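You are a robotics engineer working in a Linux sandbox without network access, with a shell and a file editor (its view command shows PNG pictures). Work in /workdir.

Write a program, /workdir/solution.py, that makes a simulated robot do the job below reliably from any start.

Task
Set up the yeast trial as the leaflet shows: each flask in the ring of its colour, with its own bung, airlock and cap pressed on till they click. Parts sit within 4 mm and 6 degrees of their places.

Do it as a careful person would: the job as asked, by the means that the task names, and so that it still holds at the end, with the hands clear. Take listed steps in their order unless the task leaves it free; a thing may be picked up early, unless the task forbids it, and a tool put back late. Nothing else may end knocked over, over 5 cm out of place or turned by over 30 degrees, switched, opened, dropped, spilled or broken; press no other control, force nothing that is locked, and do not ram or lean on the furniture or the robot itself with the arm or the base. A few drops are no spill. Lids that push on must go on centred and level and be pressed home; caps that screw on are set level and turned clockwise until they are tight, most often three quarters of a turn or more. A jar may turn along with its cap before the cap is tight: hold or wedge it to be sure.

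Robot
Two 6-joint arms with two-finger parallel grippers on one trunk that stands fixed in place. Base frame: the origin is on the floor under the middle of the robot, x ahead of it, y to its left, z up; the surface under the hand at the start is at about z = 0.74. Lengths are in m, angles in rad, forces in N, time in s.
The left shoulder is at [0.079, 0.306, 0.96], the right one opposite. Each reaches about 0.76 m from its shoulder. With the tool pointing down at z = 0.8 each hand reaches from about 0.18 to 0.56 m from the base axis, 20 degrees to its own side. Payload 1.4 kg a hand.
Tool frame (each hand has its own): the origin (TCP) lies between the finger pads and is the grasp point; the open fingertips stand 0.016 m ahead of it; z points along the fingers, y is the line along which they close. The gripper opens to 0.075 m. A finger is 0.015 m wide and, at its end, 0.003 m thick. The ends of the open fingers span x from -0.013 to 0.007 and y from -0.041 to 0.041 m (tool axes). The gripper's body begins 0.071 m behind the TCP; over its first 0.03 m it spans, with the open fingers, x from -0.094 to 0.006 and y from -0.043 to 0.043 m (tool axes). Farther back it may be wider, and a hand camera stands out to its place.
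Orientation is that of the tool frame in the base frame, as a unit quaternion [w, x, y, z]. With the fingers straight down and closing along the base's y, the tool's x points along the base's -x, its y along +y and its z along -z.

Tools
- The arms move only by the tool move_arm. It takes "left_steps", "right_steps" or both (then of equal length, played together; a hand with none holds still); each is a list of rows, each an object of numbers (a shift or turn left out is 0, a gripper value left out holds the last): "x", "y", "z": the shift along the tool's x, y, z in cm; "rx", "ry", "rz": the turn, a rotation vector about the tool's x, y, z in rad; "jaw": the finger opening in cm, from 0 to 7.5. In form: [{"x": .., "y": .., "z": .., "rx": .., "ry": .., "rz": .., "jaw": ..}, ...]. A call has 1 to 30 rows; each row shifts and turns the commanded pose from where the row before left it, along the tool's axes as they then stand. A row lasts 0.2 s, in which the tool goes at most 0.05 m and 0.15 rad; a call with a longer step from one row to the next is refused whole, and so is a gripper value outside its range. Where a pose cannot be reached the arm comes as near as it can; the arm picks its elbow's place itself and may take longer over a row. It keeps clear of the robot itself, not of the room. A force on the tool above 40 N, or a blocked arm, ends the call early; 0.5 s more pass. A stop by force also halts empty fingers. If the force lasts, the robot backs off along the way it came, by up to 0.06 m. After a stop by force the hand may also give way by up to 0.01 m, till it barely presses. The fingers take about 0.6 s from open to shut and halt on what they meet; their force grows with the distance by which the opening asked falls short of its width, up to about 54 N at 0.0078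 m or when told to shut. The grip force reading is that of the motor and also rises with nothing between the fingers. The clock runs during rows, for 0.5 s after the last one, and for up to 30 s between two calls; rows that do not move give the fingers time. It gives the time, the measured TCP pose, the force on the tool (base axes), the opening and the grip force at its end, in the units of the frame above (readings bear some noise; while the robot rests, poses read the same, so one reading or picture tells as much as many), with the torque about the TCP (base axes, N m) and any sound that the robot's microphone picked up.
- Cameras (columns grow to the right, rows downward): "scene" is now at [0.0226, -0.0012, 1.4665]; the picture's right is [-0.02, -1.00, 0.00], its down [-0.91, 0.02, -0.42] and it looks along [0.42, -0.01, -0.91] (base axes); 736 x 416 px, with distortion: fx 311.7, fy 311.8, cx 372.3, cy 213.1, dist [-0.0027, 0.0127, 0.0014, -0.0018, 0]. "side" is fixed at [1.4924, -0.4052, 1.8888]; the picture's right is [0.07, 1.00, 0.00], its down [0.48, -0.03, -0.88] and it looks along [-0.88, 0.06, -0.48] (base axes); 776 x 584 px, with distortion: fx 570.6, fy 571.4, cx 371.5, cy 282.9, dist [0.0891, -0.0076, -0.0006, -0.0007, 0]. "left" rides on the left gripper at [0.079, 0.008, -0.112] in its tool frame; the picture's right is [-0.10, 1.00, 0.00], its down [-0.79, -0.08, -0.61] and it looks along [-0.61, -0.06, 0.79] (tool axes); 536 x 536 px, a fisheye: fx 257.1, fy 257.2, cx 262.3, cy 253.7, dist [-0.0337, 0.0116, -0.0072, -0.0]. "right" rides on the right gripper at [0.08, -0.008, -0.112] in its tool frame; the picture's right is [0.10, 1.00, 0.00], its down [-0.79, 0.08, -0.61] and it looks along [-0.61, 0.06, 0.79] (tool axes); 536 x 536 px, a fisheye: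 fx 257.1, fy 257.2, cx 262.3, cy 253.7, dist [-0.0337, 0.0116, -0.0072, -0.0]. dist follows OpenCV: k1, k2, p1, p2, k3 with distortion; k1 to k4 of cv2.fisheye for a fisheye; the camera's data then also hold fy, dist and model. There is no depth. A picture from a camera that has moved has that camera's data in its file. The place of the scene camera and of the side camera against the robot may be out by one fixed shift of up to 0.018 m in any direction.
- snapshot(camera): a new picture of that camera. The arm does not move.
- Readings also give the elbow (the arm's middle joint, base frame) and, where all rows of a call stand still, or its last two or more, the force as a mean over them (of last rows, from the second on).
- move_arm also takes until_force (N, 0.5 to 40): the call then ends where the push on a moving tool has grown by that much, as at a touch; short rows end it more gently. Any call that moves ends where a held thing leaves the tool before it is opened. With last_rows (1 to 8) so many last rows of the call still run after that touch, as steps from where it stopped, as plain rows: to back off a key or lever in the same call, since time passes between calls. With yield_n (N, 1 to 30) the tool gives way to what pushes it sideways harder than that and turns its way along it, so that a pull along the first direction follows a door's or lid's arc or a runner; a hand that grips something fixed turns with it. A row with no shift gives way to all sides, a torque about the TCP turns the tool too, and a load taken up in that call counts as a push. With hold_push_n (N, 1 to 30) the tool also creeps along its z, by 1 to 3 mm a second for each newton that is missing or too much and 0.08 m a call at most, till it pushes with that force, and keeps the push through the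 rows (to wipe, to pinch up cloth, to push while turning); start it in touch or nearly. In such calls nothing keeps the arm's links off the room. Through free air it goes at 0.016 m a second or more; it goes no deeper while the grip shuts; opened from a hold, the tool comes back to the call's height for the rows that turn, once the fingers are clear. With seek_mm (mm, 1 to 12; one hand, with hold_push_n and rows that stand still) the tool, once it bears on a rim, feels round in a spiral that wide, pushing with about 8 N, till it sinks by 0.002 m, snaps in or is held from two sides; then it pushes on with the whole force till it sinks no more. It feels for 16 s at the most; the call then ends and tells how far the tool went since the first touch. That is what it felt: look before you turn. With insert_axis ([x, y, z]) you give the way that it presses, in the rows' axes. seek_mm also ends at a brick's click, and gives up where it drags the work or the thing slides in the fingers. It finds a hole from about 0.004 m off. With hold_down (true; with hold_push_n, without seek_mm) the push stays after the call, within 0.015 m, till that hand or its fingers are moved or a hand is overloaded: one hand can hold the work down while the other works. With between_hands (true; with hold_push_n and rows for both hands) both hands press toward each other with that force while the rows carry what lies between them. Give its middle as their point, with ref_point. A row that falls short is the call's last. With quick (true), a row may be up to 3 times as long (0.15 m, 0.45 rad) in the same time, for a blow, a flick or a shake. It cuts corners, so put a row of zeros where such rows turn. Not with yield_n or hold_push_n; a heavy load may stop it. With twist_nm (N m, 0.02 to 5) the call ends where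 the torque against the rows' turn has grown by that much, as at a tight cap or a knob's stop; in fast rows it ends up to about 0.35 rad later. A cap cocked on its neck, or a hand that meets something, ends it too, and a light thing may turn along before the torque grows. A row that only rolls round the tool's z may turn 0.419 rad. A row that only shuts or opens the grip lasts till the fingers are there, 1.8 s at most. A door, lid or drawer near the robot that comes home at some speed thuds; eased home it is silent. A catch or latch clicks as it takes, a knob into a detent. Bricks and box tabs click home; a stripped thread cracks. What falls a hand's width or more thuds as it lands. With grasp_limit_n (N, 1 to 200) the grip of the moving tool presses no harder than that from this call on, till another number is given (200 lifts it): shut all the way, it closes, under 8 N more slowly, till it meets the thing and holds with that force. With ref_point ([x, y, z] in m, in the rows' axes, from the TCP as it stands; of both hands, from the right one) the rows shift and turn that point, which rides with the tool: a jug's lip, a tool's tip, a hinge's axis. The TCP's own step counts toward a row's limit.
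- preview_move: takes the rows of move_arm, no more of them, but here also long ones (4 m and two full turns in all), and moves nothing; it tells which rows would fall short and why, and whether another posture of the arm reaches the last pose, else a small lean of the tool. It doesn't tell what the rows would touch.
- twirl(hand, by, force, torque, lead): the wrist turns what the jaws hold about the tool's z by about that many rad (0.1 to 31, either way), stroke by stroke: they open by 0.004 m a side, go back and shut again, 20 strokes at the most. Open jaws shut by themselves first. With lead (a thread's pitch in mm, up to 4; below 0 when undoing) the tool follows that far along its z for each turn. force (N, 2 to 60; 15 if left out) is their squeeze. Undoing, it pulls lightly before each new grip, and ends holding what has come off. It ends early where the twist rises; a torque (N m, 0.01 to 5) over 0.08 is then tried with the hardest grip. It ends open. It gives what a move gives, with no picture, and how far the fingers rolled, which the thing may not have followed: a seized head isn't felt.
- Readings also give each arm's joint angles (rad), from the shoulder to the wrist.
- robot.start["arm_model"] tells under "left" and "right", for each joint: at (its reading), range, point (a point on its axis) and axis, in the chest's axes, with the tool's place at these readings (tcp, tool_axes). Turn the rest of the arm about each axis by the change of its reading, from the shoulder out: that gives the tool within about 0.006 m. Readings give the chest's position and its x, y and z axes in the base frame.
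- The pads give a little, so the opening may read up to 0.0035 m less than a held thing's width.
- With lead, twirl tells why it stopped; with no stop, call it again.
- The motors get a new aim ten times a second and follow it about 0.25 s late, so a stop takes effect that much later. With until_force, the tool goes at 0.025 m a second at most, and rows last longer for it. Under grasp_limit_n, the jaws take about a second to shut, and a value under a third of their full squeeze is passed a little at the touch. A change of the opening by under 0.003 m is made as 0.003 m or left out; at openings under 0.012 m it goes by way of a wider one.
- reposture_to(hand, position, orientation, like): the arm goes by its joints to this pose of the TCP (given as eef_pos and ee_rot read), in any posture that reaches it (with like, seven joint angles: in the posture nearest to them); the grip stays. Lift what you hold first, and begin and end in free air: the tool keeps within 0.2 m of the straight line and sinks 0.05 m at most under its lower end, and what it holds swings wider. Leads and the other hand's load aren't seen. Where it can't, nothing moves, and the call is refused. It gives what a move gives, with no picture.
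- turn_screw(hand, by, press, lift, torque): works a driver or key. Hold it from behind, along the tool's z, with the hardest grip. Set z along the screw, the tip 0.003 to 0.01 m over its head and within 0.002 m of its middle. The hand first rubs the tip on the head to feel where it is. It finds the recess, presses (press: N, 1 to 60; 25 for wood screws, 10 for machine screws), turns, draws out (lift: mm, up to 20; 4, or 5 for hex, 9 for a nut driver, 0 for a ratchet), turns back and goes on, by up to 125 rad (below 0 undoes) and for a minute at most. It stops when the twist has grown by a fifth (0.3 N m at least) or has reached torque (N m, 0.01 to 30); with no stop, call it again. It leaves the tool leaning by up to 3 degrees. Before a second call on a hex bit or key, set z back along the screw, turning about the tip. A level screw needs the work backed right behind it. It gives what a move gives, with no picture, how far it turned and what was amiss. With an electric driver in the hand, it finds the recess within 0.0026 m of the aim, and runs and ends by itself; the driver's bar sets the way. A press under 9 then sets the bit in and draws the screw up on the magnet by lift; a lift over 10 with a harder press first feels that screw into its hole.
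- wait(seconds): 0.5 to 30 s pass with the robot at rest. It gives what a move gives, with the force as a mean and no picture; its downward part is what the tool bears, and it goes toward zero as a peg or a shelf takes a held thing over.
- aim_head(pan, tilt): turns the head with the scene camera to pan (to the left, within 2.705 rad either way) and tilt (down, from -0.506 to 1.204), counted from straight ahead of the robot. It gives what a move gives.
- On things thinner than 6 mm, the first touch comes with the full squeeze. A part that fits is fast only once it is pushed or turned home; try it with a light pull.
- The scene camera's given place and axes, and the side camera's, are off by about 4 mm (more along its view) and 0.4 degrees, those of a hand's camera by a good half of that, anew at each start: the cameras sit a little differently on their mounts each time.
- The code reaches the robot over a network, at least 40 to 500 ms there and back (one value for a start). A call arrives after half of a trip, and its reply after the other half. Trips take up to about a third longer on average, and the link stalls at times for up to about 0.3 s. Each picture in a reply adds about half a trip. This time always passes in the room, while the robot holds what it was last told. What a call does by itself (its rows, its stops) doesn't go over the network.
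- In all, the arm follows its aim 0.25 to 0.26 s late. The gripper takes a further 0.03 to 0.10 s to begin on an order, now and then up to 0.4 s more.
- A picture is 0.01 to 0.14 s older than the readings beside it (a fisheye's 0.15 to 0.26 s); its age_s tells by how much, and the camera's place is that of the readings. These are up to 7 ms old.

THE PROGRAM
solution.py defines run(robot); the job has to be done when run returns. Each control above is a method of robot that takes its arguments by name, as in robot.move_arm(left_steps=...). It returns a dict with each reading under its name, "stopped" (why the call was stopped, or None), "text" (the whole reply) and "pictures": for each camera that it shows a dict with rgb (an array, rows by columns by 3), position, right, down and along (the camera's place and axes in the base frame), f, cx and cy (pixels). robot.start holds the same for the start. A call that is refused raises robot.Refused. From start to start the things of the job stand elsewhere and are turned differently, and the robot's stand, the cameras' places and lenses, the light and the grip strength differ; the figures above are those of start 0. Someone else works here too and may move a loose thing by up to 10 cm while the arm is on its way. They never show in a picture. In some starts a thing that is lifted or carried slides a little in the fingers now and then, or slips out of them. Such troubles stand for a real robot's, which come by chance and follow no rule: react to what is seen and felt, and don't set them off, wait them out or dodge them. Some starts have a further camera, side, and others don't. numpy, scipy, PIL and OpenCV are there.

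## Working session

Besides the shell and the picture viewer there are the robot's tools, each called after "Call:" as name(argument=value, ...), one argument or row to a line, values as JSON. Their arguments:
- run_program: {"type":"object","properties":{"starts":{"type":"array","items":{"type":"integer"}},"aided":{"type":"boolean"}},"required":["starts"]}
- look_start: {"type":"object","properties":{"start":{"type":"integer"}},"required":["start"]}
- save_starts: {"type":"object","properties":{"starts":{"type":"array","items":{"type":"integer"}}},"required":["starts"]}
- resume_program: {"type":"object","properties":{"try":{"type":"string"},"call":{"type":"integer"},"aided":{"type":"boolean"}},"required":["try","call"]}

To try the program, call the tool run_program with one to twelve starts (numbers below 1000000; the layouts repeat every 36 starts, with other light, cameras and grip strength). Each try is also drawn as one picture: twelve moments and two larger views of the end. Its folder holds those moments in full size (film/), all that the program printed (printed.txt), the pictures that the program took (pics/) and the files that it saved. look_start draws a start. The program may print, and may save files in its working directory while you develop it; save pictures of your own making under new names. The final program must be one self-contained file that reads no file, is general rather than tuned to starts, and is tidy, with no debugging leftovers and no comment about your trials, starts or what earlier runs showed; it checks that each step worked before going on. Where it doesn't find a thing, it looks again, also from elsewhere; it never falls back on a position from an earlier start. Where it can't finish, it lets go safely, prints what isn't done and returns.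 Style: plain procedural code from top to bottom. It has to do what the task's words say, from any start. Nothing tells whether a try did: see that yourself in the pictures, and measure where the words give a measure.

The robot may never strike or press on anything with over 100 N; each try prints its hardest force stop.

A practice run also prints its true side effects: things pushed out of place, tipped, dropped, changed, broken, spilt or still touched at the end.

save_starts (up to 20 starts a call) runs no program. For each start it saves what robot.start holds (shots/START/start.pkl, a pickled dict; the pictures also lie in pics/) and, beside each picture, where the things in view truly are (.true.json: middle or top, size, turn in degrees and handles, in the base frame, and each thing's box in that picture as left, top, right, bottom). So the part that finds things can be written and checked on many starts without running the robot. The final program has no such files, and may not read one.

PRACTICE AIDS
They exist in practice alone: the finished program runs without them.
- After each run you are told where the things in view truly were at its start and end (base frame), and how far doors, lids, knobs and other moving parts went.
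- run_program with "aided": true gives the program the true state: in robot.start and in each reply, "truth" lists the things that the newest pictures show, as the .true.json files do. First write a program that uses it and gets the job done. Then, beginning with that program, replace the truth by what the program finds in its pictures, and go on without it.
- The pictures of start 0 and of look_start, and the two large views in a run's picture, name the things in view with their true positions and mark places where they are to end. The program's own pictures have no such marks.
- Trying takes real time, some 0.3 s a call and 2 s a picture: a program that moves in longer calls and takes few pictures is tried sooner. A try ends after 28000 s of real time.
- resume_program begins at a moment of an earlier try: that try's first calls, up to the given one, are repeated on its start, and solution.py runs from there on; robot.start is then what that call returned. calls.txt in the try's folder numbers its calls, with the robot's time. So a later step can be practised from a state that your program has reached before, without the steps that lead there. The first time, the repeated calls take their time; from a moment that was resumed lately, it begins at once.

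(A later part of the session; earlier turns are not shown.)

```bash
cd /workdir; cat src/f_find.py src/g_plan.py
```

```text
# ---------------------------------------------------------------- finding things

def plan_points(height, cell=CELL):
    """The work area as a grid of points; rows go along x and columns along y."""
    x, y = np.meshgrid(np.arange(AREA[0], AREA[1], cell), np.arange(AREA[2], AREA[3], cell), indexing="ij")
    return np.stack([x, y, np.full_like(x, height)], -1)


def flatten(view, images, points):
    """A view's images laid on a level grid, and how well it sees each point."""
    pixels = pixels_of(view, points)
    line = view["eye"] - points
    distance = np.linalg.norm(line, axis=-1)
    seen = (sample(view["robot"], pixels, cv2.INTER_NEAREST) > distance) & (distance < 0.6)
    return [sample(image, pixels) for image in images], (seen * line[..., 2] / distance ** 4).astype(np.float32)


def stencil(inside, outside):
    """A filter that gives 1 where all of inside is coloured and none of outside."""
    return (inside / inside.sum() - outside / outside.sum()).astype(np.float32)


def peaks(response, count, least, apart):
    response, found = response.copy(), []
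    while len(found) < count and response.max() > least:
        row, column = np.unravel_index(response.argmax(), response.shape)
        found.append((row, column))
        cv2.circle(response, (int(column), int(row)), int(apart), -9, -1)
    return found


def spot_rings(view):
    """Where one view shows the rings, by colour, if they are spaced as on the carrier."""
    points = plan_points(RING_LEVEL + 0.007)
    maps, weight = flatten(view, [view["tint"][colour] for colour in COLOURS], points)
    radius = np.hypot(*np.mgrid[-22:23, -22:23]) * CELL
    shape = stencil(np.abs(radius - 0.04) < 0.006, (radius < 0.024) | (np.abs(radius - 0.06) < 0.004))
    spots = {}
    for colour, tint in zip(COLOURS, maps):
        response = cv2.filter2D(tint * (weight > 0), -1, shape) * (cv2.blur((weight > 0) * 1.0, (25, 25)) > 0.8)
        for cell in peaks(response, 1, 0.25, 1):
            spots[colour] = points[cell]
    pairs = [(a, b) for a, b in itertools.combinations(spots, 2)
             if abs(np.linalg.norm(spots[a] - spots[b]) / RING_PITCH / (COLOURS.index(b) - COLOURS.index(a)) - 1) < 0.2]
    return {colour: spots[colour] for pair in pairs for colour in pair}


def riders(w):
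    """The rings and all that stands in them."""
    return [thing for thing in known_things(w) if thing["kind"] == "ring" or thing["placed"]]


def loosen_carrier(w, shift, twist):
    """Allows for the carrier having moved, and each flask within its ring."""
    middle = stored_pose(w, w["things"]["ring", "yellow"])[0]
    modes = np.zeros((len(w["x"]), 9))
    for thing in riders(w):
        rows, own = slice(thing["slot"], thing["slot"] + 3), 3 + 2 * COLOURS.index(thing["colour"])
        modes[rows, :3] = np.c_[np.eye(3)[:, :2] * shift, np.cross(UP, stored_pose(w, thing)[0] - middle) * twist]
        modes[rows, own:own + 2] = np.eye(3)[:, :2] * min(shift, 1.5 * MM) * thing["placed"]
    w["cov"] += modes @ modes.T


def set_rings(w, spots, shift, twist):
    order = np.array([COLOURS.index(colour) - 1 for colour in spots])
    step, middle = np.polyfit(order, np.array(list(spots.values())) * [1, 1, 0], 1)
    for n, colour in enumerate(COLOURS):
        set_thing(w, w["things"]["ring", colour], middle + (n - 1) * RING_PITCH * unit(step) + RING_LEVEL * UP, UP, 0.1 * MM, 0)
    loosen_carrier(w, shift, twist)


def sight(w, view, thing, pixel, point):
    """Updates the filter from the pixel at which a point of a part shows."""
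    set_camera(w, view)
    slopes = pixel_slopes(view, point[None])[0]
    rows = np.c_[np.cross(point, slopes), slopes] @ relative_twist(w, view, thing)
    constrain(w, rows, pixel - pixels_of(view, point), 3.0)


def find_rings(w, views):
    """Finds the carrier and ties both arms to it."""
    sightings = [(view, spot_rings(view)) for view in views]
    sightings = sorted([s for s in sightings if s[1]], key=lambda s: (-len(s[1]), np.linalg.norm(s[0]["eye"] - next(iter(s[1].values())))))
    if len({view["hand"] for view, _ in sightings}) < 2:
        return False
    set_rings(w, sightings[0][1], 0.05, 0.15)
    marks = [(view, w["things"]["ring", colour], pixels_of(view, point)) for view, spots in sightings for colour, point in spots.items()
             if np.linalg.norm(point - pose_of(w, w["things"]["ring", colour])[0]) < 0.11]
    for view, ring, pixel in marks:
        sight(w, view, ring, pixel, pose_of(w, ring)[0] + 0.007 * UP)
    set_rings(w, {colour: pose_of(w, w["things"]["ring", colour])[0] for colour in COLOURS}, 0.008, 0.03)
    for view in [view for view, _ in sightings] + views:
        observe(w, view)
    return True


def top_view(w, views, height):
    """The views merged into one picture from above, as logarithms of the colours."""
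    points = plan_points(height, FINE_CELL)
    total, weights = 0, 1e-3
    for view in views:
        level = np.log(view["picture"]["rgb"].astype(np.float32) + 8)
        (image, free), weight = flatten(view, [level, unexplained(w, view)], points)
        weight *= free + 0.001
        usual = np.median(image[weight > 0][::50], 0).mean() if weight.any() else 0
        total, weights = total + (image - usual) * weight[..., None], weights + weight[..., None]
    return points, total / weights


def best_matches(points, image, shape, size, count):
    """Places and frames at which a pattern (pieces, each an inside and an outside) fits an image best."""
    grid = np.moveaxis(np.mgrid[-size:size + 1, -size:size + 1] * FINE_CELL, 0, -1)
    best, angles = np.full(image.shape, -9, np.float32), np.zeros(image.shape)
    for angle in np.arange(-18, 18.1, 1) * DEG:
        pieces = shape(*np.moveaxis(grid @ spin(2, angle)[:2, :2], -1, 0))
        response = np.mean([np.sqrt(np.maximum(cv2.filter2D(image, -1, stencil(*piece)), 0)) for piece in pieces], 0) ** 2
        best, angles = np.maximum(best, response), np.where(response > best, angle, angles)
    return [(points[cell], spin(2, angles[cell])) for cell in peaks(best, count, 0.015, 0.26 / FINE_CELL)]


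def socket_shape(x, y):
    radii = [np.hypot(x, y + n * SOCKET_PITCH) for n in (-1, 0, 1)]
    return [(np.abs(r - 0.0105) < 0.003, (r < 0.004) + 0.2 * (np.abs(r - 0.019) < 0.002)) for r in radii]


def board_shape(x, y):
    sides = np.array([x, y, -x, -y]) - np.tile(BOARD_HALF, 2)[:, None, None] + 0.003
    beyond = sides.max(0)
    return [((np.abs(beyond) < 0.003) & (side == beyond), (np.abs(np.abs(beyond) - 0.012) < 0.003) & (side == beyond)) for side in sides]


def leaflet_shape(x, y):
    beyond = np.maximum(-x, np.abs(y) - LEAFLET_HALF)
    return [((beyond < 0) & (x < 0.025), (np.abs(beyond - 0.014) < 0.012) & (x < 0.025))]


def find_rack(w, views):
    points, image = top_view(w, views, SOCKET_TOP)
    for p, frame in best_matches(points, image[..., 1], socket_shape, 52, 1):
        w["sockets"] = [p + n * SOCKET_PITCH * frame[:, 1] for n in (-1, 0, 1)]
        w["rack"] = [drum(top, UP, 0.0155, -0.03, 0) for top in w["sockets"]]
        w["rack"].append(box((-0.021, -0.116, -0.04), (0.021, 0.116, RACK - SOCKET_TOP), p, frame))


def find_furniture(w, views):
    """Finds the boards and the leaflet, and notes what the hands must keep off."""
    points, image = top_view(w, views, BOARD)
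    on_table = cv2.erode(cv2.medianBlur(np.uint8(image[..., 1] > -0.55), 31) * image.any(-1), np.ones((7, 7)))
    lines = np.clip(cv2.GaussianBlur(image[..., 1], (0, 0), 3) - image[..., 1], 0, 0.1) * on_table
    white = np.clip(0.3 - image[..., 0] + image[..., 2], 0, 0.3) * (image[..., 2] > 0) * (points[..., 0] > 0.4)
    leaflets = best_matches(points + [0.005, 0, TABLE - BOARD], white.astype(np.float32), leaflet_shape, 122, 1)
    w["boards"] = best_matches(points + [0.002, 0, -BOARD], lines, board_shape, 110, 2)
    w["blocks"] = fixed_blocks() + w["rack"]
    w["blocks"] += [box((0, -0.22, -0.02), (0.12, 0.22, 0.31), p, frame @ spin(1, LEAFLET_LEAN)) for p, frame in leaflets]
    for p, frame in w["boards"]:
        w["blocks"].append(box(np.r_[-BOARD_HALF, TABLE - 0.02], np.r_[BOARD_HALF, BOARD], p, frame))
        for edge in np.vstack([np.diag(BOARD_HALF - 0.002), -np.diag(BOARD_HALF - 0.002)]):
            half = np.where(edge == 0, BOARD_HALF, 0.004)
            w["blocks"].append(box(np.r_[edge - half, TABLE - 0.02], np.r_[edge + half, BOARD_RIM], p, frame))
    return len(w["boards"]) == 2 and bool(leaflets)


def fixed_blocks():
    """The table, the robot's own stand, and what lies beyond the work area."""
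    return [box((0.1, -1, 0.5), (1.2, 1, TABLE)), box((-0.4, -0.5, 0.77), (0.165, 0.5, 0.855)),
            box((0.1, -1, 0.5), (1.2, AREA[2] + 0.02, 0.89)), drum(np.array([-0.05, 0, 0.85]), UP, 0.06, 0, 0.7),
            *[drum(shoulder(hand), UP, 0.055, -0.11, 0.03) for hand in HANDS]]


def floor_at(w, p):
    """Height of the board or the table under a point, and how far that surface stays level."""
    beyond = min([(np.abs((p - middle) @ frame)[:2] - BOARD_HALF).max() for middle, frame in w["boards"]], default=1)
    return (BOARD, -beyond - 0.005) if beyond < 0 else (TABLE, beyond)


def stand(w, thing, floor):
    """Tells the filter that a part stands level on a floor, if it looks so."""
    p, axis = stored_pose(w, thing)
    miss = floor - BULK[thing["kind"]][0, 1] - p[2]
    if abs(miss) < 0.005 and axis[2] > 0.985:
        constrain(w, state_rows(w, thing)[2:5], np.r_[miss, -axis[:2]], np.array([0.4 * MM, 0.4 * DEG, 0.4 * DEG]))


def stand_all(w, things):
    for thing in [thing for thing in things if thing["kind"] != "airlock"]:
        p = stored_pose(w, thing)[0]
        floor, level = floor_at(w, p)
        if level > (0.034 if thing["kind"] == "flask" else 0.02) and all(np.linalg.norm((p - s)[:2]) > 0.05 for s in w["sockets"]):
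            stand(w, thing, floor)


def unexplained(w, view):
    """The pixels of a view that no known part covers."""
    free = np.ones(view["robot"].shape, np.float32)
    angles = np.linspace(0, 2 * np.pi, 17)
    for kind, _, p, frame in scene_of(w, view).values():
        circles = [p + np.c_[r * np.cos(angles), r * np.sin(angles), np.full(17, z)] @ frame.T for r, z in SOLID[kind]]
        pixels = pixels_of(view, np.array(circles)).clip(-999, 999).astype(np.int32)
        if (p - view["eye"]) @ view["axes"][:, 2] < 0.03:
            continue
        if kind == "ring":
            cv2.polylines(free, list(pixels), True, 0, 5)
        else:
            cv2.fillConvexPoly(free, cv2.convexHull(pixels.reshape(-1, 2)), 0)
    return free


def colour_votes(w, views, height):
    """For each colour, the share of the views that show it at each point of a level grid."""
    points = plan_points(height)
    votes, total = 0, 1.0
    for view in views:
        maps, weight = flatten(view, [view["tint"][colour] for colour in COLOURS] + [unexplained(w, view)], points)
        weight = np.sqrt(np.maximum(weight, 0)) * maps[3]
        votes, total = votes + np.array(maps[:3]) * weight, total + weight
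    return points, dict(zip(COLOURS, votes / total))


def guesses(w, views, kinds, height):
    """Rough poses (kind, colour, middle, axis) for the missing parts, from the colours at one height."""
    if all(w["things"][key]["known"] for key in itertools.product(kinds, COLOURS)):
        return
    points, votes = colour_votes(w, views, height)
    x, y = np.mgrid[-20:21, -20:21] * CELL
    radius = np.hypot(x, y)
    headings = [np.array([np.cos(a), np.sin(a), 0]) for a in np.arange(24) * 15 * DEG]
    for colour in COLOURS:
        wanted = [kind for kind in kinds if not w["things"][kind, colour]["known"]]
        blobs = cv2.filter2D(votes[colour], -1, stencil(radius < 0.017, np.abs(radius - 0.03) < 0.003))
        for cell in peaks(blobs, 5, 0.06, 0.025 / CELL) if wanted else []:
            for kind, level, axis in STANCES["high" if height > 0.8 else "low"]:
                if kind in wanted:
                    yield from ((kind, colour, points[cell] * [1, 1, 0] + level * UP, a) for a in ([axis * UP] if axis else headings[::4]))
        if "airlock" in wanted and height < 0.8:
            responses = []
            for axis in headings:
                along, across = x * axis[0] + y * axis[1], np.abs(x * axis[1] - y * axis[0])
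                shape = across < np.interp(along, [-0.044, -0.043, -0.02, -0.005, 0.042, 0.043], [-1, 0.005, 0.005, 0.0155, 0.0155, -1])
                grown = [cv2.dilate(shape.astype(np.uint8), np.ones((n, n))) > 0 for n in (3, 7)]
                responses.append(cv2.filter2D(votes[colour], -1, stencil(shape, grown[1] & ~grown[0])))
            for cell in peaks(np.max(responses, 0), 2, 0.15, 0.02 / CELL):
                axis = headings[np.argmax([response[cell] for response in responses])]
                for shift, sign in ((0, 1), (-0.012, 1), (0.015, -1), (0.03, -1)):
                    yield "airlock", colour, points[cell] + 0.004 * UP + shift * axis, sign * axis


def fit_guess(w, views, kind, colour, p, axis):
    """Fits a rough pose to the nearest views; gives the share of outline that agrees, and the pose."""
    views = [view for view in views if sample(view["robot"], pixels_of(view, p[None]), cv2.INTER_NEAREST)[0] > 0.9 * np.linalg.norm(p - view["eye"])]
    views = sorted(views, key=lambda view: np.linalg.norm(p - view["eye"]))[:7 if kind == "flask" else 5]
    scenes = [scene_of(w, view).values() for view in views]
    start = x = np.r_[p, axis]
    cov = spread(axis, np.array([8, 8, 5]) * MM, 0.03 if abs(axis[2]) > 0.9 else 0.3)
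    for reach in (7, 5, 4, 3, 2, 2):
        p, axis = x[:3], unit(x[3:])
        seen = [find_edges(view, (kind, colour, p, frame_of(axis)), scene, reach) for view, scene in zip(views, scenes)]
        count = 25 + sum(len(edges["offset"]) for edges in seen if edges)
        seen = [edges for edges in seen if edges and edges["found"].any()]
        if sum(edges["found"].sum() for edges in seen) < 0.35 * count:
            return 0, p, axis
        twist = pose_twist(p, axis)
        h, b = [sum(terms) for terms in zip(*[edge_terms(edges, np.zeros(6), 1.5 * reach) for edges in seen])]
        information = twist.T @ h @ twist
        x = start + posterior(cov, information) @ (twist.T @ b + information @ (x - start))
    return sum(agreement(edges) * len(edges["offset"]) for edges in seen) / count, x[:3], unit(x[3:])


def overlaps(w, kind, p, axis):
    parts = [thing for thing in known_things(w) if thing["kind"] != "ring" and not (thing["home"] and p[2] > stored_pose(w, thing)[0][2] + 0.03)]
    solids = [drum(*pose_of(w, thing), *row) for thing in parts for row in BULK[thing["kind"]]]
    solids += w["rack"][:3] if axis[2] < 0.9 else []
    centres, radii = part_balls(kind, p[None], axis[None])
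    return clearance(centres, 0.3 * radii, solids)[0] < 0


def find_parts(w, views, least):
    """Looks in the views for all parts that are missing; gives those found."""
    found = []
    for view in views:
        set_camera(w, view)
    for kinds, heights in ((ORDER[:1], [0.098]), (ORDER[1:], [0.01, 0.08])):
        fits = [(*fit_guess(w, views, *guess), *guess[:2]) for height in heights for guess in guesses(w, views, kinds, BOARD + height)]
        for kind, colour in itertools.product(kinds, COLOURS):
            thing = w["things"][kind, colour]
            if not thing["known"] and base_of(w, thing)["home"]:
                fits.append((*fit_guess(w, views, kind, colour, seat_of(w, thing)[0] + DEPTH[kind] / 3 * UP, UP), kind, colour))
        for score, p, axis, kind, colour in sorted(fits, key=lambda fit: -fit[0]):
            thing = w["things"][kind, colour]
            if score > least and not thing["known"] and not overlaps(w, kind, p, axis):
                set_thing(w, thing, p, axis, 3 * MM, 0.03 if abs(axis[2]) > 0.95 else 0.08)
                thing["score"] = score
                found.append(thing)
    return found


# ---------------------------------------------------------------- choosing grips

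def base_of(w, thing):
    """The part that a part goes into or onto."""
    return w["things"][(("ring",) + ORDER)[ORDER.index(thing["kind"])], thing["colour"]]


def seat_of(w, thing):
    """Where a part's middle and axis are once it is home."""
    p, axis = pose_of(w, base_of(w, thing))
    return p + SEAT[thing["kind"]] * axis, axis


def sits_in_seat(w, thing):
    """Whether a flask stands in its ring, or another part has entered its seat."""
    if not base_of(w, thing)["known"]:
        return False
    (p, axis), seat = pose_of(w, thing), seat_of(w, thing)[0]
    height, aside = p[2] - seat[2], np.linalg.norm((p - seat)[:2])
    if thing["kind"] == "flask":
        return abs(height) < 0.003 and aside < 0.0045 and axis[2] > np.cos(4 * DEG)
    return -0.004 < height < DEPTH[thing["kind"]] - 0.003 and aside < 0.006 and axis[2] > np.cos(12 * DEG)


def grips_of(kind):
    """Ways to hold a part across its axis: its middle and axis in the tool frame, and a cost."""
    angle, rank = [v.ravel() for v in np.meshgrid(np.arange(-135, 136, 7.5) * DEG, range(len(GRIP_FEET[kind])))]
    height = np.array(GRIP_FEET[kind])[rank] + 0.008 * np.abs(np.cos(angle)) + 0.009 * np.abs(np.sin(angle))
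    axis = UP @ tool_axes(0, angle)
    return [PINCH - height[:, None] * axis, axis, 0.4 * rank]


def holding_poses(middle, own_axis, p, axis, spins):
    """Tool poses, for each grip and each spin about the axis, at which a held part has this pose."""
    y = unit([0, 1, 0] - own_axis[:, 1:2] * own_axis)
    axes = frame_of(axis) @ spin(2, spins) @ np.stack([np.cross(y, own_axis), y, own_axis], 1)[:, None]
    return p - np.einsum("ksij,kj->ksi", axes, middle), axes


def rate_grips(w, hand, thing, grips, p, axis, pressing=False):
    """For each grip of a part at this pose: the least cost, and the spin and opening that give it."""
    lying = abs(axis[2]) < 0.7
    rolls = np.array([0, -10, 10, -20, 20, -30, 30]) * DEG
    spins = np.r_[rolls, rolls + np.pi] if lying else np.arange(0, 360, 10) * DEG
    tool, axes = holding_poses(*grips[:2], p, axis, spins)
    shifts = [0 * tool, -0.02 * axes[..., 2], -BACK_OFF * axes[..., 2], 0 * tool + 0.02 * UP, 0 * tool + LIFT * UP]
    joints, margin = solve_joints(w, hand, tool + np.array(shifts), axes)
    margin = margin.min(0)
    usable = (margin > 0.04) & (axes[..., 2, 2] < 0.2)
    gaps = WIDTH[thing["kind"]] + np.array(SIDE_ROOM)
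    cost = np.full((len(gaps),) + usable.shape, np.inf)
    own = [drum(p, axis, *row) for row in BULK[thing["kind"]]]
    solids = solids_of(w, None, [thing])
    under = [clearance((p - 0.004 * UP)[None, None], np.zeros(1), [s])[0] < 0.04 and np.linalg.norm((s[0] - p)[:2]) < 0.005
             or s[0][2] + s[2][2] < BOARD + 0.001 for s in solids]
    firm, loose = [[s for s, below in zip(solids, under) if below == wanted] for wanted in (True, False)]
    for n, gap in enumerate(gaps):
        q = joints[:, usable]
        centres, radii = robot_balls(w, hand, q.reshape(-1, 6), gap)
        centres = centres.reshape(*q.shape[:2], len(radii), 3).swapaxes(0, 1).reshape(q.shape[1], len(q) * len(radii), 3)
        body = np.tile(np.arange(len(radii)) >= 2 * len(FINGER), len(q))
        radii = np.tile(radii + np.minimum(0.35 * (radii - radii.min()), 0.008), len(q))
        free = (clearance(centres, radii, firm) > 0.3 * MM) & (clearance(centres[:, body], radii[body], own) > 0)
        room = np.full(len(free), -1.0)
        room[free] = clearance(centres[free], radii, loose)
        cost[n][usable] = np.where(room > -3 * MM, 2.5 * np.exp(-np.maximum(room, -0.01) / 0.003) + 0.3 * np.exp(-room / 0.015) + 0.35 * n, np.inf)
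    cost += 0.06 / np.maximum(margin, 0.04) + (6 * axes[..., 2, 1] ** 2 if lying else 0)
    if pressing:
        softness = give(w, hand, joints[0], p) / MOST_GIVE
        cost += 0.7 * softness ** 2 + (softness > 0.97) * (5 if thing["placed"] else 0.4)
    cost = cost.swapaxes(0, 1).reshape(len(tool), -1)
    best = cost.argmin(1)
    return cost.min(1), spins[best % len(spins)], gaps[best // len(spins)]


def rate_seating(w, hand, thing, grips):
    """As rate_grips() for a part's seat; the camera sees the part best from the side."""
    cost, spins, gaps = rate_grips(w, hand, thing, grips, *seat_of(w, thing), thing["kind"] != "flask")
    angle = np.arctan2(-grips[1][:, 0], -grips[1][:, 2])
    return cost + np.where(angle < 0, 1, 0.2) * (angle / (np.pi / 2)) ** 2, spins, gaps


def free_spots(w, thing):
    """Poses on the boards and between them where a part can be put down, with much room around."""
    kind = thing["kind"]
    middles = np.array([p for p, _ in w["boards"]])
    low, high = middles.min(0) - [0.12, 0.1, 0], middles.max(0) + [0.12, 0.1, 0]
    solids = [s for s in solids_of(w, None, [thing]) if s[0][2] + s[2][2] > BOARD + 0.001]
    size = max(BULK[kind][:, 0].max(), 0.043 if kind == "airlock" else 0)
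    spots = []
    for x, y in itertools.product(np.arange(max(low[0], 0.26), high[0], 0.025), np.arange(low[1], high[1], 0.025)):
        floor, level = floor_at(w, np.array([x, y, BOARD]))
        p = np.array([x, y, floor])
        room = clearance(p[None, None] + 0.012 * UP, np.array([size]), solids)[0]
        if level > size + 0.004 and room > 0.008:
            spots.append((room, p))
    chosen = []
    for room, p in sorted(spots, key=lambda spot: 0.03 * np.linalg.norm(spot[1][:2] - [0.4, 0]) - spot[0]):
        if all(np.linalg.norm(p - other) > 0.06 for other in chosen):
            chosen.append(p)
    poses = [(p - BULK[kind][0, 1] * UP, UP) for p in chosen if kind != "airlock"]
    if kind == "airlock" or pose_of(w, thing)[1][2] < -0.7:
        poses += [(p + (WIDTH[kind] / 2 + 0.5 * MM) * UP, spin(2, a)[:, 0]) for p in chosen for a in np.arange(0, 360, 30) * DEG]
    return poses


def best_move(hand, thing, grips, taking, onward, goal):
    """The cheapest way for a hand to take a part, given the cost of going on with each grip."""
    cost = taking[0] + grips[2] + onward
    k = cost.argmin()
    return dict(cost=cost[k], hand=hand, thing=thing, grip=[g[k:k + 1] for g in grips], spin=taking[1][k], gap=taking[2][k], goal=goal)


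def rate_some(w, hand, thing, grips, goal, others):
    """The costs of rate_grips(), worked out only for the grips whose other costs are finite."""
    keep, cost = np.isfinite(others), np.full(len(others), np.inf)
    cost[keep] = rate_grips(w, hand, thing, [g[keep] for g in grips], *goal)[0]
    return cost


def plan_move(w, thing):
    """The next move of a part: to its seat, or else to a spot from which that can be done."""
    grips = grips_of(thing["kind"])
    grips[2] += w["rng"].uniform(0, 0.5 * thing["failures"], len(grips[2]))
    taking = {hand: rate_grips(w, hand, thing, grips, *pose_of(w, thing), thing["placed"]) for hand in HANDS}
    seating = {hand: rate_seating(w, hand, thing, grips)[0] * (not thing["placed"] or 0.1) for hand in HANDS}
    best = min((best_move(hand, thing, grips, taking[hand], seating[hand], None) for hand in HANDS), key=lambda move: move["cost"])
    floor_cost = DETOUR + min(t[0].min() for t in taking.values()) + min(s.min() for s in seating.values())
    if best["cost"] < floor_cost + 1 or thing["placed"] or not np.isfinite(floor_cost):
        return best
    routes = []
    for goal in free_spots(w, thing):
        costs = {hand: rough_costs(w, hand, grips, goal) for hand in HANDS}
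        first, second = [min(HANDS, key=lambda hand: (costs[hand] + known[hand]).min()) for known in ({h: taking[h][0] for h in HANDS}, seating)]
        routes.append(((costs[first] + taking[first][0]).min() + (costs[second] + seating[second]).min(), first, second, goal))
    for rough, first, second, goal in sorted(routes, key=lambda route: route[0] + w["rng"].uniform(0, 0.15))[:12]:
        if rough + DETOUR < best["cost"] - 0.2:
            onward = DETOUR + (rate_some(w, second, thing, grips, goal, seating[second]) + seating[second]).min()
            onward += rate_some(w, first, thing, grips, goal, taking[first][0])
            best = min(best, best_move(first, thing, grips, taking[first], onward, goal), key=lambda move: move["cost"])
    return best


def rough_costs(w, hand, grips, goal):
    """As the costs of rate_grips(), by reach and by the camera's height alone."""
    spins = np.array([0, np.pi]) if abs(goal[1][2]) < 0.7 else np.arange(0, 360, 20) * DEG
    tool, axes = holding_poses(*grips[:2], *goal, spins)
    margin = solve_joints(w, hand, np.array([tool, tool + LIFT * UP]), axes)[1].min(0)
    lowest = np.min([tool[..., 2] + axes[..., 2, :] @ ball[:3] - ball[3] for ball in np.vstack([WRIST, PALM[:1]])], 0)
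    return np.where((margin > 0.04) & (lowest > BOARD + 0.01), 0.06 / np.maximum(margin, 0.04), np.inf).min(1)
```

```bash
cd /workdir; cat src/h_look.py src/i_act.py
```

```text
# ---------------------------------------------------------------- looking

def allow_shift(w, things):
    """Widens the estimates of parts that may have slid or been nudged."""
    if any(thing["kind"] == "ring" or thing["placed"] for thing in things):
        loosen_carrier(w, 4 * MM, 1.5 * DEG)
    for thing in things:
        if thing["kind"] != "ring" and not thing["home"]:
            loosen(w, thing, 4 * MM, (1 if thing["kind"] == "flask" else 4) * DEG)


def shown_share(fits, things, least):
    """Share of the parts' outlines that the fits confirm; 1 if fewer than the least points were in view."""
    pairs = np.array([fit.get((thing["kind"], thing["colour"]), (0, 0)) for fit in fits for thing in things]).reshape(-1, 2)
    return pairs.prod(1).sum() / pairs[:, 0].sum() if pairs[:, 0].sum() >= least else 1.0


def look(w, hand, *wanted):
    """Takes a picture at rest and updates the filter; the wanted parts must be where they were thought to be."""
    take_reading(w, w["robot"].wait(seconds=0.5))
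    view = take_view(w, hand)
    renew_play(w, view["q"])
    before = w["x"].copy(), w["cov"].copy()
    fits = observe(w, view)
    poor = [key for key, (count, share) in fits.items() if count >= 15 and share < 0.6 and among(w["things"][key], wanted)]
    if poor:
        first = w["x"], w["cov"]
        w["x"], w["cov"] = before
        allow_shift(w, [w["things"][key] for key in poor])
        again = observe(w, view)
        if any(again.get(key, (0, 0))[1] > max(0.55, fits[key][1] + 0.25) for key in poor):
            fits = again
        else:
            w["x"], w["cov"] = first
            set_camera(w, view)
    view["fits"] = fits
    for key, (count, share) in fits.items():
        thing = w["things"][key]
        if count >= 25 and (share < 0.15 or share > 0.6) and (among(thing, wanted) or not among(thing, riders(w))):
            thing["doubted"] = share < 0.15
    w["things"]["ring", "yellow"]["doubted"] |= shown_share([fits], riders(w), 150) < 0.12
    for thing in wanted:
        if thing["doubted"]:
            raise Trouble("the %(colour)s %(kind)s is not where it was" % thing)
    return view


def rest(w, hand):
    if np.abs(w["q"][hand] - REST[hand]).max() > 0.05:
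        travel(w, hand, REST[hand], OPEN)


def survey_posture(w, hand, x, y, heading, pitch):
    """Joint angles for a survey pose, raised over whatever stands there; None if there is no room."""
    side = HANDS[hand]
    p = np.array([x, y * side, SURVEY_HEIGHT]) + np.arange(0, 0.1, 0.015)[:, None] * UP
    q, margin = solve_joints(w, hand, p, np.tile(tool_axes(heading * side * DEG, pitch * DEG), (len(p), 1, 1)))
    return next(iter(q[(margin > 0.02) & (room_along(w, hand, q, solids_of(w, hand)) > 0.025)]), None)


def tour(w, stops):
    """Pictures from the survey poses (hand, pose), one arm after the other."""
    views = []
    for hand in HANDS:
        for pose in [pose for name, pose in stops if name == hand]:
            rest(w, OTHER[hand])
            q = survey_posture(w, hand, *pose)
            if q is not None:
                travel(w, hand, q, OPEN)
                views.append(take_view(w, hand))
    return views


def search_views(w, views):
    """Finds the missing parts in the views, the clearest first."""
    found = []
    for least in (0.62, 0.5, 0.4):
        new = find_parts(w, views, least)
        for view in views if new else []:
            observe(w, view)
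        found += new
    return found


def survey(w):
    """Calibrates both arms and finds the furniture and the parts."""
    w["blocks"] = [box((-1, -1, 0), (1, 1, 0.9))]
    views = tour(w, list(itertools.product(HANDS, SURVEY)))
    for hand in HANDS:
        rest(w, hand)
        calibrate_mount(w, hand, [view for view in views if view["hand"] == hand])
    if not find_rings(w, views):
        raise Trouble("the rings were not found")
    find_rack(w, views)
    found = search_views(w, views)
    find_furniture(w, views)
    stand_all(w, found)
    for view in views:
        observe(w, view)


def follow_carrier(w, views):
    """Shifts the estimates of the rings and of all in them to where the views show the rings."""
    sightings = [spot_rings(view) for view in views]
    spots = {colour: np.median([s[colour] for s in sightings if colour in s], 0) for colour in COLOURS if any(colour in s for s in sightings)}
    if spots:
        places = {colour: pose_of(w, w["things"]["ring", colour])[0] for colour in COLOURS}
        set_rings(w, spots, 0.005, 2 * DEG)
        for thing in [thing for thing in known_things(w) if thing["placed"]]:
            state = w["x"][thing["slot"]:]
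            state[:2] += (pose_of(w, w["things"]["ring", thing["colour"]])[0] - places[thing["colour"]])[:2]


def drop_absent(w, views):
    """Follows the carrier if it has moved, and forgets the loose parts that are not at their places."""
    fits = [observe(w, view) for view in views]
    if shown_share(fits, riders(w), 150) < 0.25:
        follow_carrier(w, views)
        fits = [observe(w, view) for view in views]
    for thing in known_things(w):
        covered = thing["kind"] == "ring" or thing["home"] and (thing["kind"] != "flask" or w["things"]["bung", thing["colour"]]["placed"])
        if not covered and not thing["hand"] and shown_share(fits, [thing], 40) < (0.2 if thing["home"] else 0.4):
            thing.update(known=False, placed=False, home=False)


def search(w):
    """Looks again for the parts that are lost or in doubt: first where they were, then everywhere."""
    lost = [thing for thing in w["things"].values() if thing["doubted"] or not thing["known"]]
    last = np.array([stored_pose(w, thing)[0][:2] for thing in lost])
    stops = sorted(itertools.product(HANDS, SURVEY), key=lambda s: np.linalg.norm(last - np.multiply(s[1][:2], [1, HANDS[s[0]]]), axis=1).min())
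    others = [(hand, pose + w["rng"].uniform(-1, 1, 4) * [0.04, 0.05, 25, 8]) for hand, pose in stops]
    views = []
    for batch in (stops[:5], stops[5:], others):
        new = tour(w, sorted(batch, key=lambda stop: -stop[1][1]))
        drop_absent(w, new)
        views += new
        found = search_views(w, views)
        stand_all(w, found)
        for thing in found:
            thing["placed"] = thing["kind"] != "flask" and sits_in_seat(w, thing)
        if all(thing["known"] for thing in w["things"].values()):
            break
    for thing in w["things"].values():
        thing["doubted"] = False


def watching_postures(w, hand, target, across):
    """Postures from which a free hand sees a point, best first; across is the other camera's line of sight."""
    position, camera = w["mount"][hand]
    azimuth, rise, distance, roll = [v.ravel() for v in np.meshgrid(
        np.arange(0, 360, 15) * DEG, np.array([8, 18, 28, 40]) * DEG, [0.21, 0.25, 0.3], np.array([-90, -45, 0, 45, 90]) * DEG)]
    axes = tool_axes(azimuth, np.pi / 2 - rise) @ spin(2, roll)
    line = axes[..., 2]
    axes = axes @ spin(1, 8 * DEG)
    p = target - distance[:, None] * line - axes @ position
    q, margin = solve_joints(w, hand, p, axes)
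    parallel = (unit(line[:, :2]) @ unit(across[:2])) ** 2
    cost = 2 * parallel + 5 * distance + 0.6 * rise + 0.05 / np.maximum(margin, 0.01) + 0.1 * np.abs(q - w["q"][hand]).max(1)
    usable = np.flatnonzero(margin > 0.05)
    solids = solids_of(w, hand)
    usable = usable[room_along(w, hand, q[usable], solids) > 0.025]
    sight = target - (np.linspace(0.035, 0.2, 12)[:, None, None] * line[usable]).swapaxes(0, 1)
    holder, radii = robot_balls(w, OTHER[hand], w["q"][OTHER[hand]][None], w["gap"][OTHER[hand]])
    blocked = np.min(np.linalg.norm(sight[:, :, None] - holder[0], axis=-1) - radii, (1, 2))
    blocked = np.minimum(blocked, clearance(sight, np.zeros(12), solids_of(w, None, [held_by(w, OTHER[hand])])) + 0.005)
    return q[usable[np.argsort(cost[usable] + 1.5 * np.exp(-np.maximum(blocked, -0.005) / 0.01))]]


def watch(w, hand, target):
    """Brings a free hand's camera to see a point from the side of the other's view; tells whether it could."""
    holder, axes = tool_pose(w, OTHER[hand])
    for q in watching_postures(w, hand, target, target - holder - axes @ w["mount"][OTHER[hand]][0])[:20:5]:
        if plan_way(w, hand, q):
            travel(w, hand, q, OPEN)
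            return True
    return False


# ---------------------------------------------------------------- handling

def must(done, what):
    if not done:
        raise Trouble(what)


def grip_pose(w, move):
    tool, axes = holding_poses(*move["grip"][:2], *pose_of(w, move["thing"]), np.array([move["spin"]]))
    return tool[0, 0], axes[0, 0]


def holds(w, thing):
    return w["gap"][thing["hand"]] > 0.6 * WIDTH[thing["kind"]]


def grasp(w, move):
    """Closes in on a part, looking on the way, and takes hold of it."""
    hand, thing = move["hand"], move["thing"]
    planned = pose_of(w, thing)
    rest(w, OTHER[hand])
    set_jaw(w, hand, move["gap"])
    tool, axes = grip_pose(w, move)
    travel(w, hand, solve_joints(w, hand, tool - BACK_OFF * axes[:, 2], axes)[0])
    for back, after in ((BACK_OFF, 0.025), (0.025, 0.002), (0.002, 0)):
        look(w, hand, thing)
        p, axis = pose_of(w, thing)
        must(np.linalg.norm(p - planned[0]) < 0.007 and axis @ planned[1] > np.cos(12 * DEG), "the part has shifted")
        tool, axes = grip_pose(w, move)
        must(glide(w, hand, tool - after * axes[:, 2], axes, 0.008), "the hand met something")
    settle(w, hand, tool, axes, 1.2 * MM)
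    must(np.linalg.norm(tool_pose(w, hand)[0] - tool) < 0.005, "the hand did not get to the part")
    set_jaw(w, hand, 0.0, grasp_limit_n=SQUEEZE[thing["kind"]])
    take_reading(w, w["robot"].wait(seconds=0.8))
    must(abs(w["gap"][hand] - WIDTH[thing["kind"]] + 0.002) < 0.005, "the fingers missed the part")
    tool, axes = tool_pose(w, hand)
    doubt = np.sqrt(np.trace(state_rows(w, thing)[3:] @ w["cov"] @ state_rows(w, thing)[3:].T))
    set_thing(w, thing, (p - tool) @ axes * [1, 0, 1], unit(axis @ axes * [1, 0, 1]), np.array([1.2, 0.7, 1.2]) * MM, doubt + 0.4 * DEG)
    thing.update(hand=hand, origin=(p, axis), gap=move["gap"], placed=False)


def lift(w, thing):
    hand = thing["hand"]
    shift_aim(w, hand, w["aim"][hand] - WEIGHT[thing["kind"]] * strain(w, hand, w["q"][hand], pose_of(w, thing)[0]))
    tool, axes = tool_pose(w, hand)
    must(glide(w, hand, tool + LIFT * UP, axes, 0.01) and holds(w, thing), "the part did not come up")
    look(w, hand, thing)


def carrying_pose(w, thing, p, axis):
    """The tool pose nearest to the present one at which the held part has this pose."""
    now_p, now_axis = pose_of(w, thing)
    tool, axes = tool_pose(w, thing["hand"])
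    swing = turn(np.cross(now_axis, axis))
    return p + swing @ (tool - now_p), swing @ axes


def move_part(w, thing, p, axis, pace):
    must(glide(w, thing["hand"], *carrying_pose(w, thing, p, axis), pace) and holds(w, thing), "the part was not carried there")


def carry(w, thing, goal):
    """Brings a held part over a goal pose, or over its seat."""
    hand, grip = thing["hand"], [v[None] for v in stored_pose(w, thing)]
    cost, spins, gaps = rate_grips(w, hand, thing, grip, *goal) if goal else rate_seating(w, hand, thing, grip)
    must(np.isfinite(cost[0]), "the grip does not reach")
    tool, axes = holding_poses(*grip, *(goal or seat_of(w, thing)), spins)
    travel(w, hand, solve_joints(w, hand, tool[0, 0] + LIFT * UP, axes[0, 0])[0])
    must(holds(w, thing), "the part slipped out")
    thing["gap"] = gaps[0]


def lag(w, hand):
    """How far the tool is above its commanded pose."""
    return np.diff(chain(hand, np.array([w["aim"][hand], w["read"][hand]]))[0][:, 2])[0]


def lower(w, thing, p, axis):
    """Lets a part down along the plumb line through p till it bears on something; gives its height over p."""
    free = lag(w, thing["hand"])
    for _ in range(16):
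        height = pose_of(w, thing)[0][2] - p[2]
        if lag(w, thing["hand"]) - free > 0.009 or height < -0.006:
            break
        move_part(w, thing, p + (height - 0.004) * UP, axis, 0.003)
    return height


def draw_off(w, hand, reach=BACK_OFF):
    """Takes a hand a little way off: back along its fingers, or more upward where that leaves more room."""
    tool, axes = tool_pose(w, hand)
    shares = [1] if held_by(w, hand) else [0, 0.5, 1]
    ways = [straight_joints(w, hand, tool + reach * unit(share * UP - (1 - share) * axes[:, 2]), axes) for share in shares]
    rooms = [room_along(w, hand, joints, solids_of(w, hand)).mean() - (margin < -0.12) - 0.005 * share
             for share, (joints, margin) in zip(shares, ways)]
    if max(rooms) > -0.5:
        follow(w, hand, ways[int(np.argmax(rooms))][0], 0.012)


def release(w, thing):
    """Opens the hand without strain and draws it back."""
    hand = thing["hand"]
    relax(w, hand)
    p, axis = pose_of(w, thing)
    set_jaw(w, hand, thing["gap"])
    thing["hand"] = None
    set_thing(w, thing, p, axis, 2 * MM, 2 * DEG)
    draw_off(w, hand)


def put_down(w, thing, goal):
    hand = thing["hand"]
    carry(w, thing, goal)
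    move_part(w, thing, goal[0] + 0.008 * UP, goal[1], 0.008)
    lower(w, thing, *goal)
    release(w, thing)
    look(w, hand, thing)


def line_up(w, thing, height, offset):
    """Holds a part over its seat, with its lower end on the seat's axis."""
    foot = BULK[thing["kind"]][0, 1]
    for _ in range(5):
        (p, axis), (seat, upright) = pose_of(w, thing), seat_of(w, thing)
        miss = p + foot * axis - (seat + foot * upright + height * UP + offset)
        if np.linalg.norm(miss[:2]) < 0.7 * MM and abs(miss[2]) < 0.003 and axis @ upright > np.cos(DEG):
            break
        move_part(w, thing, seat + height * UP + offset, upright, 0.006)


def insert(w, thing):
    """Sets a held part into its seat as far as it goes freely, watched by both cameras; gives the cameras."""
    hand, kind, base = thing["hand"], thing["kind"], base_of(w, thing)
    carry(w, thing, None)
    loosen_carrier(w, 0.7 * MM, 0.2 * DEG)
    look(w, hand, thing, base)
    seat, axis = seat_of(w, thing)
    move_part(w, thing, seat + (DEPTH[kind] + 0.014) * UP, axis, 0.008)
    watched = watch(w, OTHER[hand], seat + max(BULK[kind][0, 1] + DEPTH[kind], -0.02) * UP)
    cameras = [OTHER[hand], hand] if watched else [hand]
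    for attempt in range(5):
        offset = 0.0015 * np.sqrt(attempt) * spin(2, 2.4 * attempt)[:, 0]
        for camera in cameras:
            look(w, camera, thing, base)
        line_up(w, thing, DEPTH[kind] + 0.006, offset)
        look(w, cameras[0], thing, base)
        line_up(w, thing, DEPTH[kind] + 0.005, offset)
        seat, axis = seat_of(w, thing)
        height = lower(w, thing, seat + offset, axis)
        if -0.006 < height < (0.005 if kind == "flask" else DEPTH[kind] - 0.005):
            return cameras
        p, axis = pose_of(w, thing)
        move_part(w, thing, p * [1, 1, 0] + (seat[2] + DEPTH[kind] + 0.018) * UP, axis, 0.006)
        allow_shift(w, [thing, base])
    raise Trouble("the %(colour)s %(kind)s does not go in" % thing)


def press(w, thing):
    """Pushes a held part straight down, in ever harder pulses, till it clicks; tells whether it did."""
    hand, clicks = thing["hand"], w["clicks"]
    relax(w, hand)
    set_jaw(w, hand, 0.0, grasp_limit_n=PRESS_SQUEEZE)
    seat = np.r_[pose_of(w, thing)[0][:2], seat_of(w, thing)[0][2]]
    home = solve_joints(w, hand, *carrying_pose(w, thing, seat, UP))[0] + w["read"][hand] - w["q"][hand]
    per_newton = strain(w, hand, home, seat)
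    went = shift_aim(w, hand, home + LIGHT_PUSH * per_newton)
    for peak in PEAKS:
        miss = pose_of(w, thing)[0] - seat
        if w["clicks"] > clicks or not went or max(np.linalg.norm(miss[:2]), -miss[2]) > 0.008:
            break
        rise = np.linspace(LIGHT_PUSH, peak, 2 + int((peak - LIGHT_PUSH) / 2.7))
        went = send(w, hand, home + np.r_[rise[1:], peak, rise[::-1]][:, None] * per_newton)
    relax(w, hand)
    return w["clicks"] > clicks


def tie_to_seat(w, thing):
    """Tells the filter that a part is home: a flask level on the plate, any other part in line with the one below."""
    if thing["kind"] == "flask":
        return stand(w, thing, PLATE)
    base = state_rows(w, base_of(w, thing))
    rows = (state_rows(w, thing) - base - SEAT[thing["kind"]] * np.eye(6, k=3) @ base)[:5]
    miss = np.concatenate(seat_of(w, thing)) - np.concatenate(pose_of(w, thing))
    return constrain(w, rows, miss[:5], np.r_[0.3 * MM, 0.3 * MM, 0.6 * MM, 0.3 * DEG, 0.3 * DEG])


def carry_out(w, move):
    """Does one planned move, and notes how far the part has got."""
    hand, thing = move["hand"], move["thing"]
    cameras, in_place = [hand], thing["placed"]
    grasp(w, move)
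    if not in_place:
        lift(w, thing)
        if move["goal"]:
            return put_down(w, thing, move["goal"])
        cameras = insert(w, thing)
    firm = in_place or give(w, hand, w["q"][hand], pose_of(w, thing)[0]) < MOST_GIVE
    clicked = thing["kind"] != "flask" and firm and press(w, thing)
    release(w, thing)
    thing.update(placed=True, home=clicked)
    loosen_carrier(w, 1.5 * MM, 0.3 * DEG)
    if clicked:
        tie_to_seat(w, thing)
    for camera in cameras:
        look(w, camera, thing, base_of(w, thing))
    thing["placed"] = clicked or sits_in_seat(w, thing)
    must(thing["placed"], "the %(colour)s %(kind)s is not in its seat" % thing)
    if thing["kind"] == "flask":
        thing["home"] = True
        tie_to_seat(w, thing)
    elif firm and not clicked:
        thing["home"] = thing["failures"] > 1 and pose_of(w, thing)[0][2] - seat_of(w, thing)[0][2] < 0.6 * MM
        must(thing["home"], "the %(colour)s %(kind)s did not click" % thing)
    return None


# ---------------------------------------------------------------- the job

def put_back(w, thing):
    """Sets a held part down where it came from, or else on a free spot."""
    hand, grip = thing["hand"], [v[None] for v in stored_pose(w, thing)]
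    for goal in [thing["origin"]] + sorted(free_spots(w, thing), key=lambda goal: np.linalg.norm(goal[0] - thing["origin"][0])):
        room = clearance(*part_balls(thing["kind"], goal[0][None] + 0.01 * UP, goal[1][None]), solids_of(w, hand))[0]
        if room > -0.008 and np.isfinite(rate_grips(w, hand, thing, grip, *goal)[0][0]):
            return put_down(w, thing, goal)
    raise Trouble("no place to put the %(colour)s %(kind)s down" % thing)


def free_hand(w, hand):
    """Empties a hand after a step that failed, and takes it to rest."""
    thing = held_by(w, hand)
    if thing and not holds(w, thing):
        set_thing(w, thing, *pose_of(w, thing), 0.01, 0.1)
        thing.update(hand=None, known=False)
        relax(w, hand)
    elif not thing and w["gap"][hand] < 0.042:
        relax(w, hand)
        set_jaw(w, hand, w["gap"][hand] + 0.012)
    if room_along(w, hand, w["q"][hand][None], solids_of(w, hand))[0] < 0.02:
        draw_off(w, hand)
    if held_by(w, hand):
        thing["doubted"] = False
        put_back(w, thing)
    rest(w, hand)


def recover(w):
    """Frees both hands, the empty one first; tells whether that worked."""
    for _ in range(4):
        troubles = 0
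        for hand in sorted(HANDS, key=lambda hand: held_by(w, hand) is not None):
            try:
                free_hand(w, hand)
            except Trouble as trouble:
                print("While freeing the hands:", trouble)
                troubles += 1
        if not troubles:
            return True
    return False


def let_go(w):
    """The last resort: lowers what is still held straight down till it rests, and opens."""
    for thing in [thing for thing in known_things(w) if thing["hand"]]:
        hand, free = thing["hand"], lag(w, thing["hand"])
        for _ in range(50):
            tool, axes = tool_pose(w, hand)
            if lag(w, hand) - free > 0.009 or not follow(w, hand, straight_joints(w, hand, tool - 0.006 * UP, axes)[0], 0.003):
                break
        release(w, thing)


def next_move(w, waiting):
    """The move to do next: parts that only need pressing, then the far seats before the near ones."""
    side = min(HANDS, key=lambda hand: sum(np.linalg.norm(pose_of(w, thing)[0] - shoulder(hand)) for thing in waiting))
    moves = []
    for rank, thing in enumerate(sorted(waiting, key=lambda t: -np.linalg.norm(seat_of(w, t)[0] - shoulder(side)) - t["placed"])):
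        moves.append((plan_move(w, thing), 1.2 * rank + 0.5 * thing["failures"]))
        if moves[-1][0]["cost"] + moves[-1][1] < 1.2 * rank + 2:
            break
    return min(moves, key=lambda move: move[0]["cost"] + move[1])[0]


def do_stage(w, kind):
    """Brings all three parts of a kind home."""
    for _ in range(MOST_MOVES):
        waiting = [w["things"][kind, colour] for colour in COLOURS if not w["things"][kind, colour]["home"]]
        if not waiting:
            return
        move = None
        try:
            if any(thing["doubted"] for thing in known_things(w)) or not all(thing["known"] for thing in waiting):
                search(w)
            waiting = [thing for thing in waiting if thing["known"]]
            must(waiting, "a %s was not found" % kind)
            move = next_move(w, waiting)
            must(np.isfinite(move["cost"]), "no %s can be taken" % kind)
            carry_out(w, move)
        except Trouble as trouble:
            print("Trying again:", trouble)
            if move:
                move["thing"]["failures"] += 1
            must(recover(w), "the hands could not be freed")
    raise Trouble("too many tries")


def run(robot):
    w = new_world(robot)
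    try:
        survey(w)
        for kind in ORDER:
            do_stage(w, kind)
    except Trouble as trouble:
        print("Stopped:", trouble)
    if not recover(w):
        let_go(w)
    undone = ["%s %s" % key[::-1] for key in itertools.product(ORDER, COLOURS) if not w["things"][key]["home"]]
    print("Not done: " + ", ".join(undone) if undone else "All three flasks are set up.")
```

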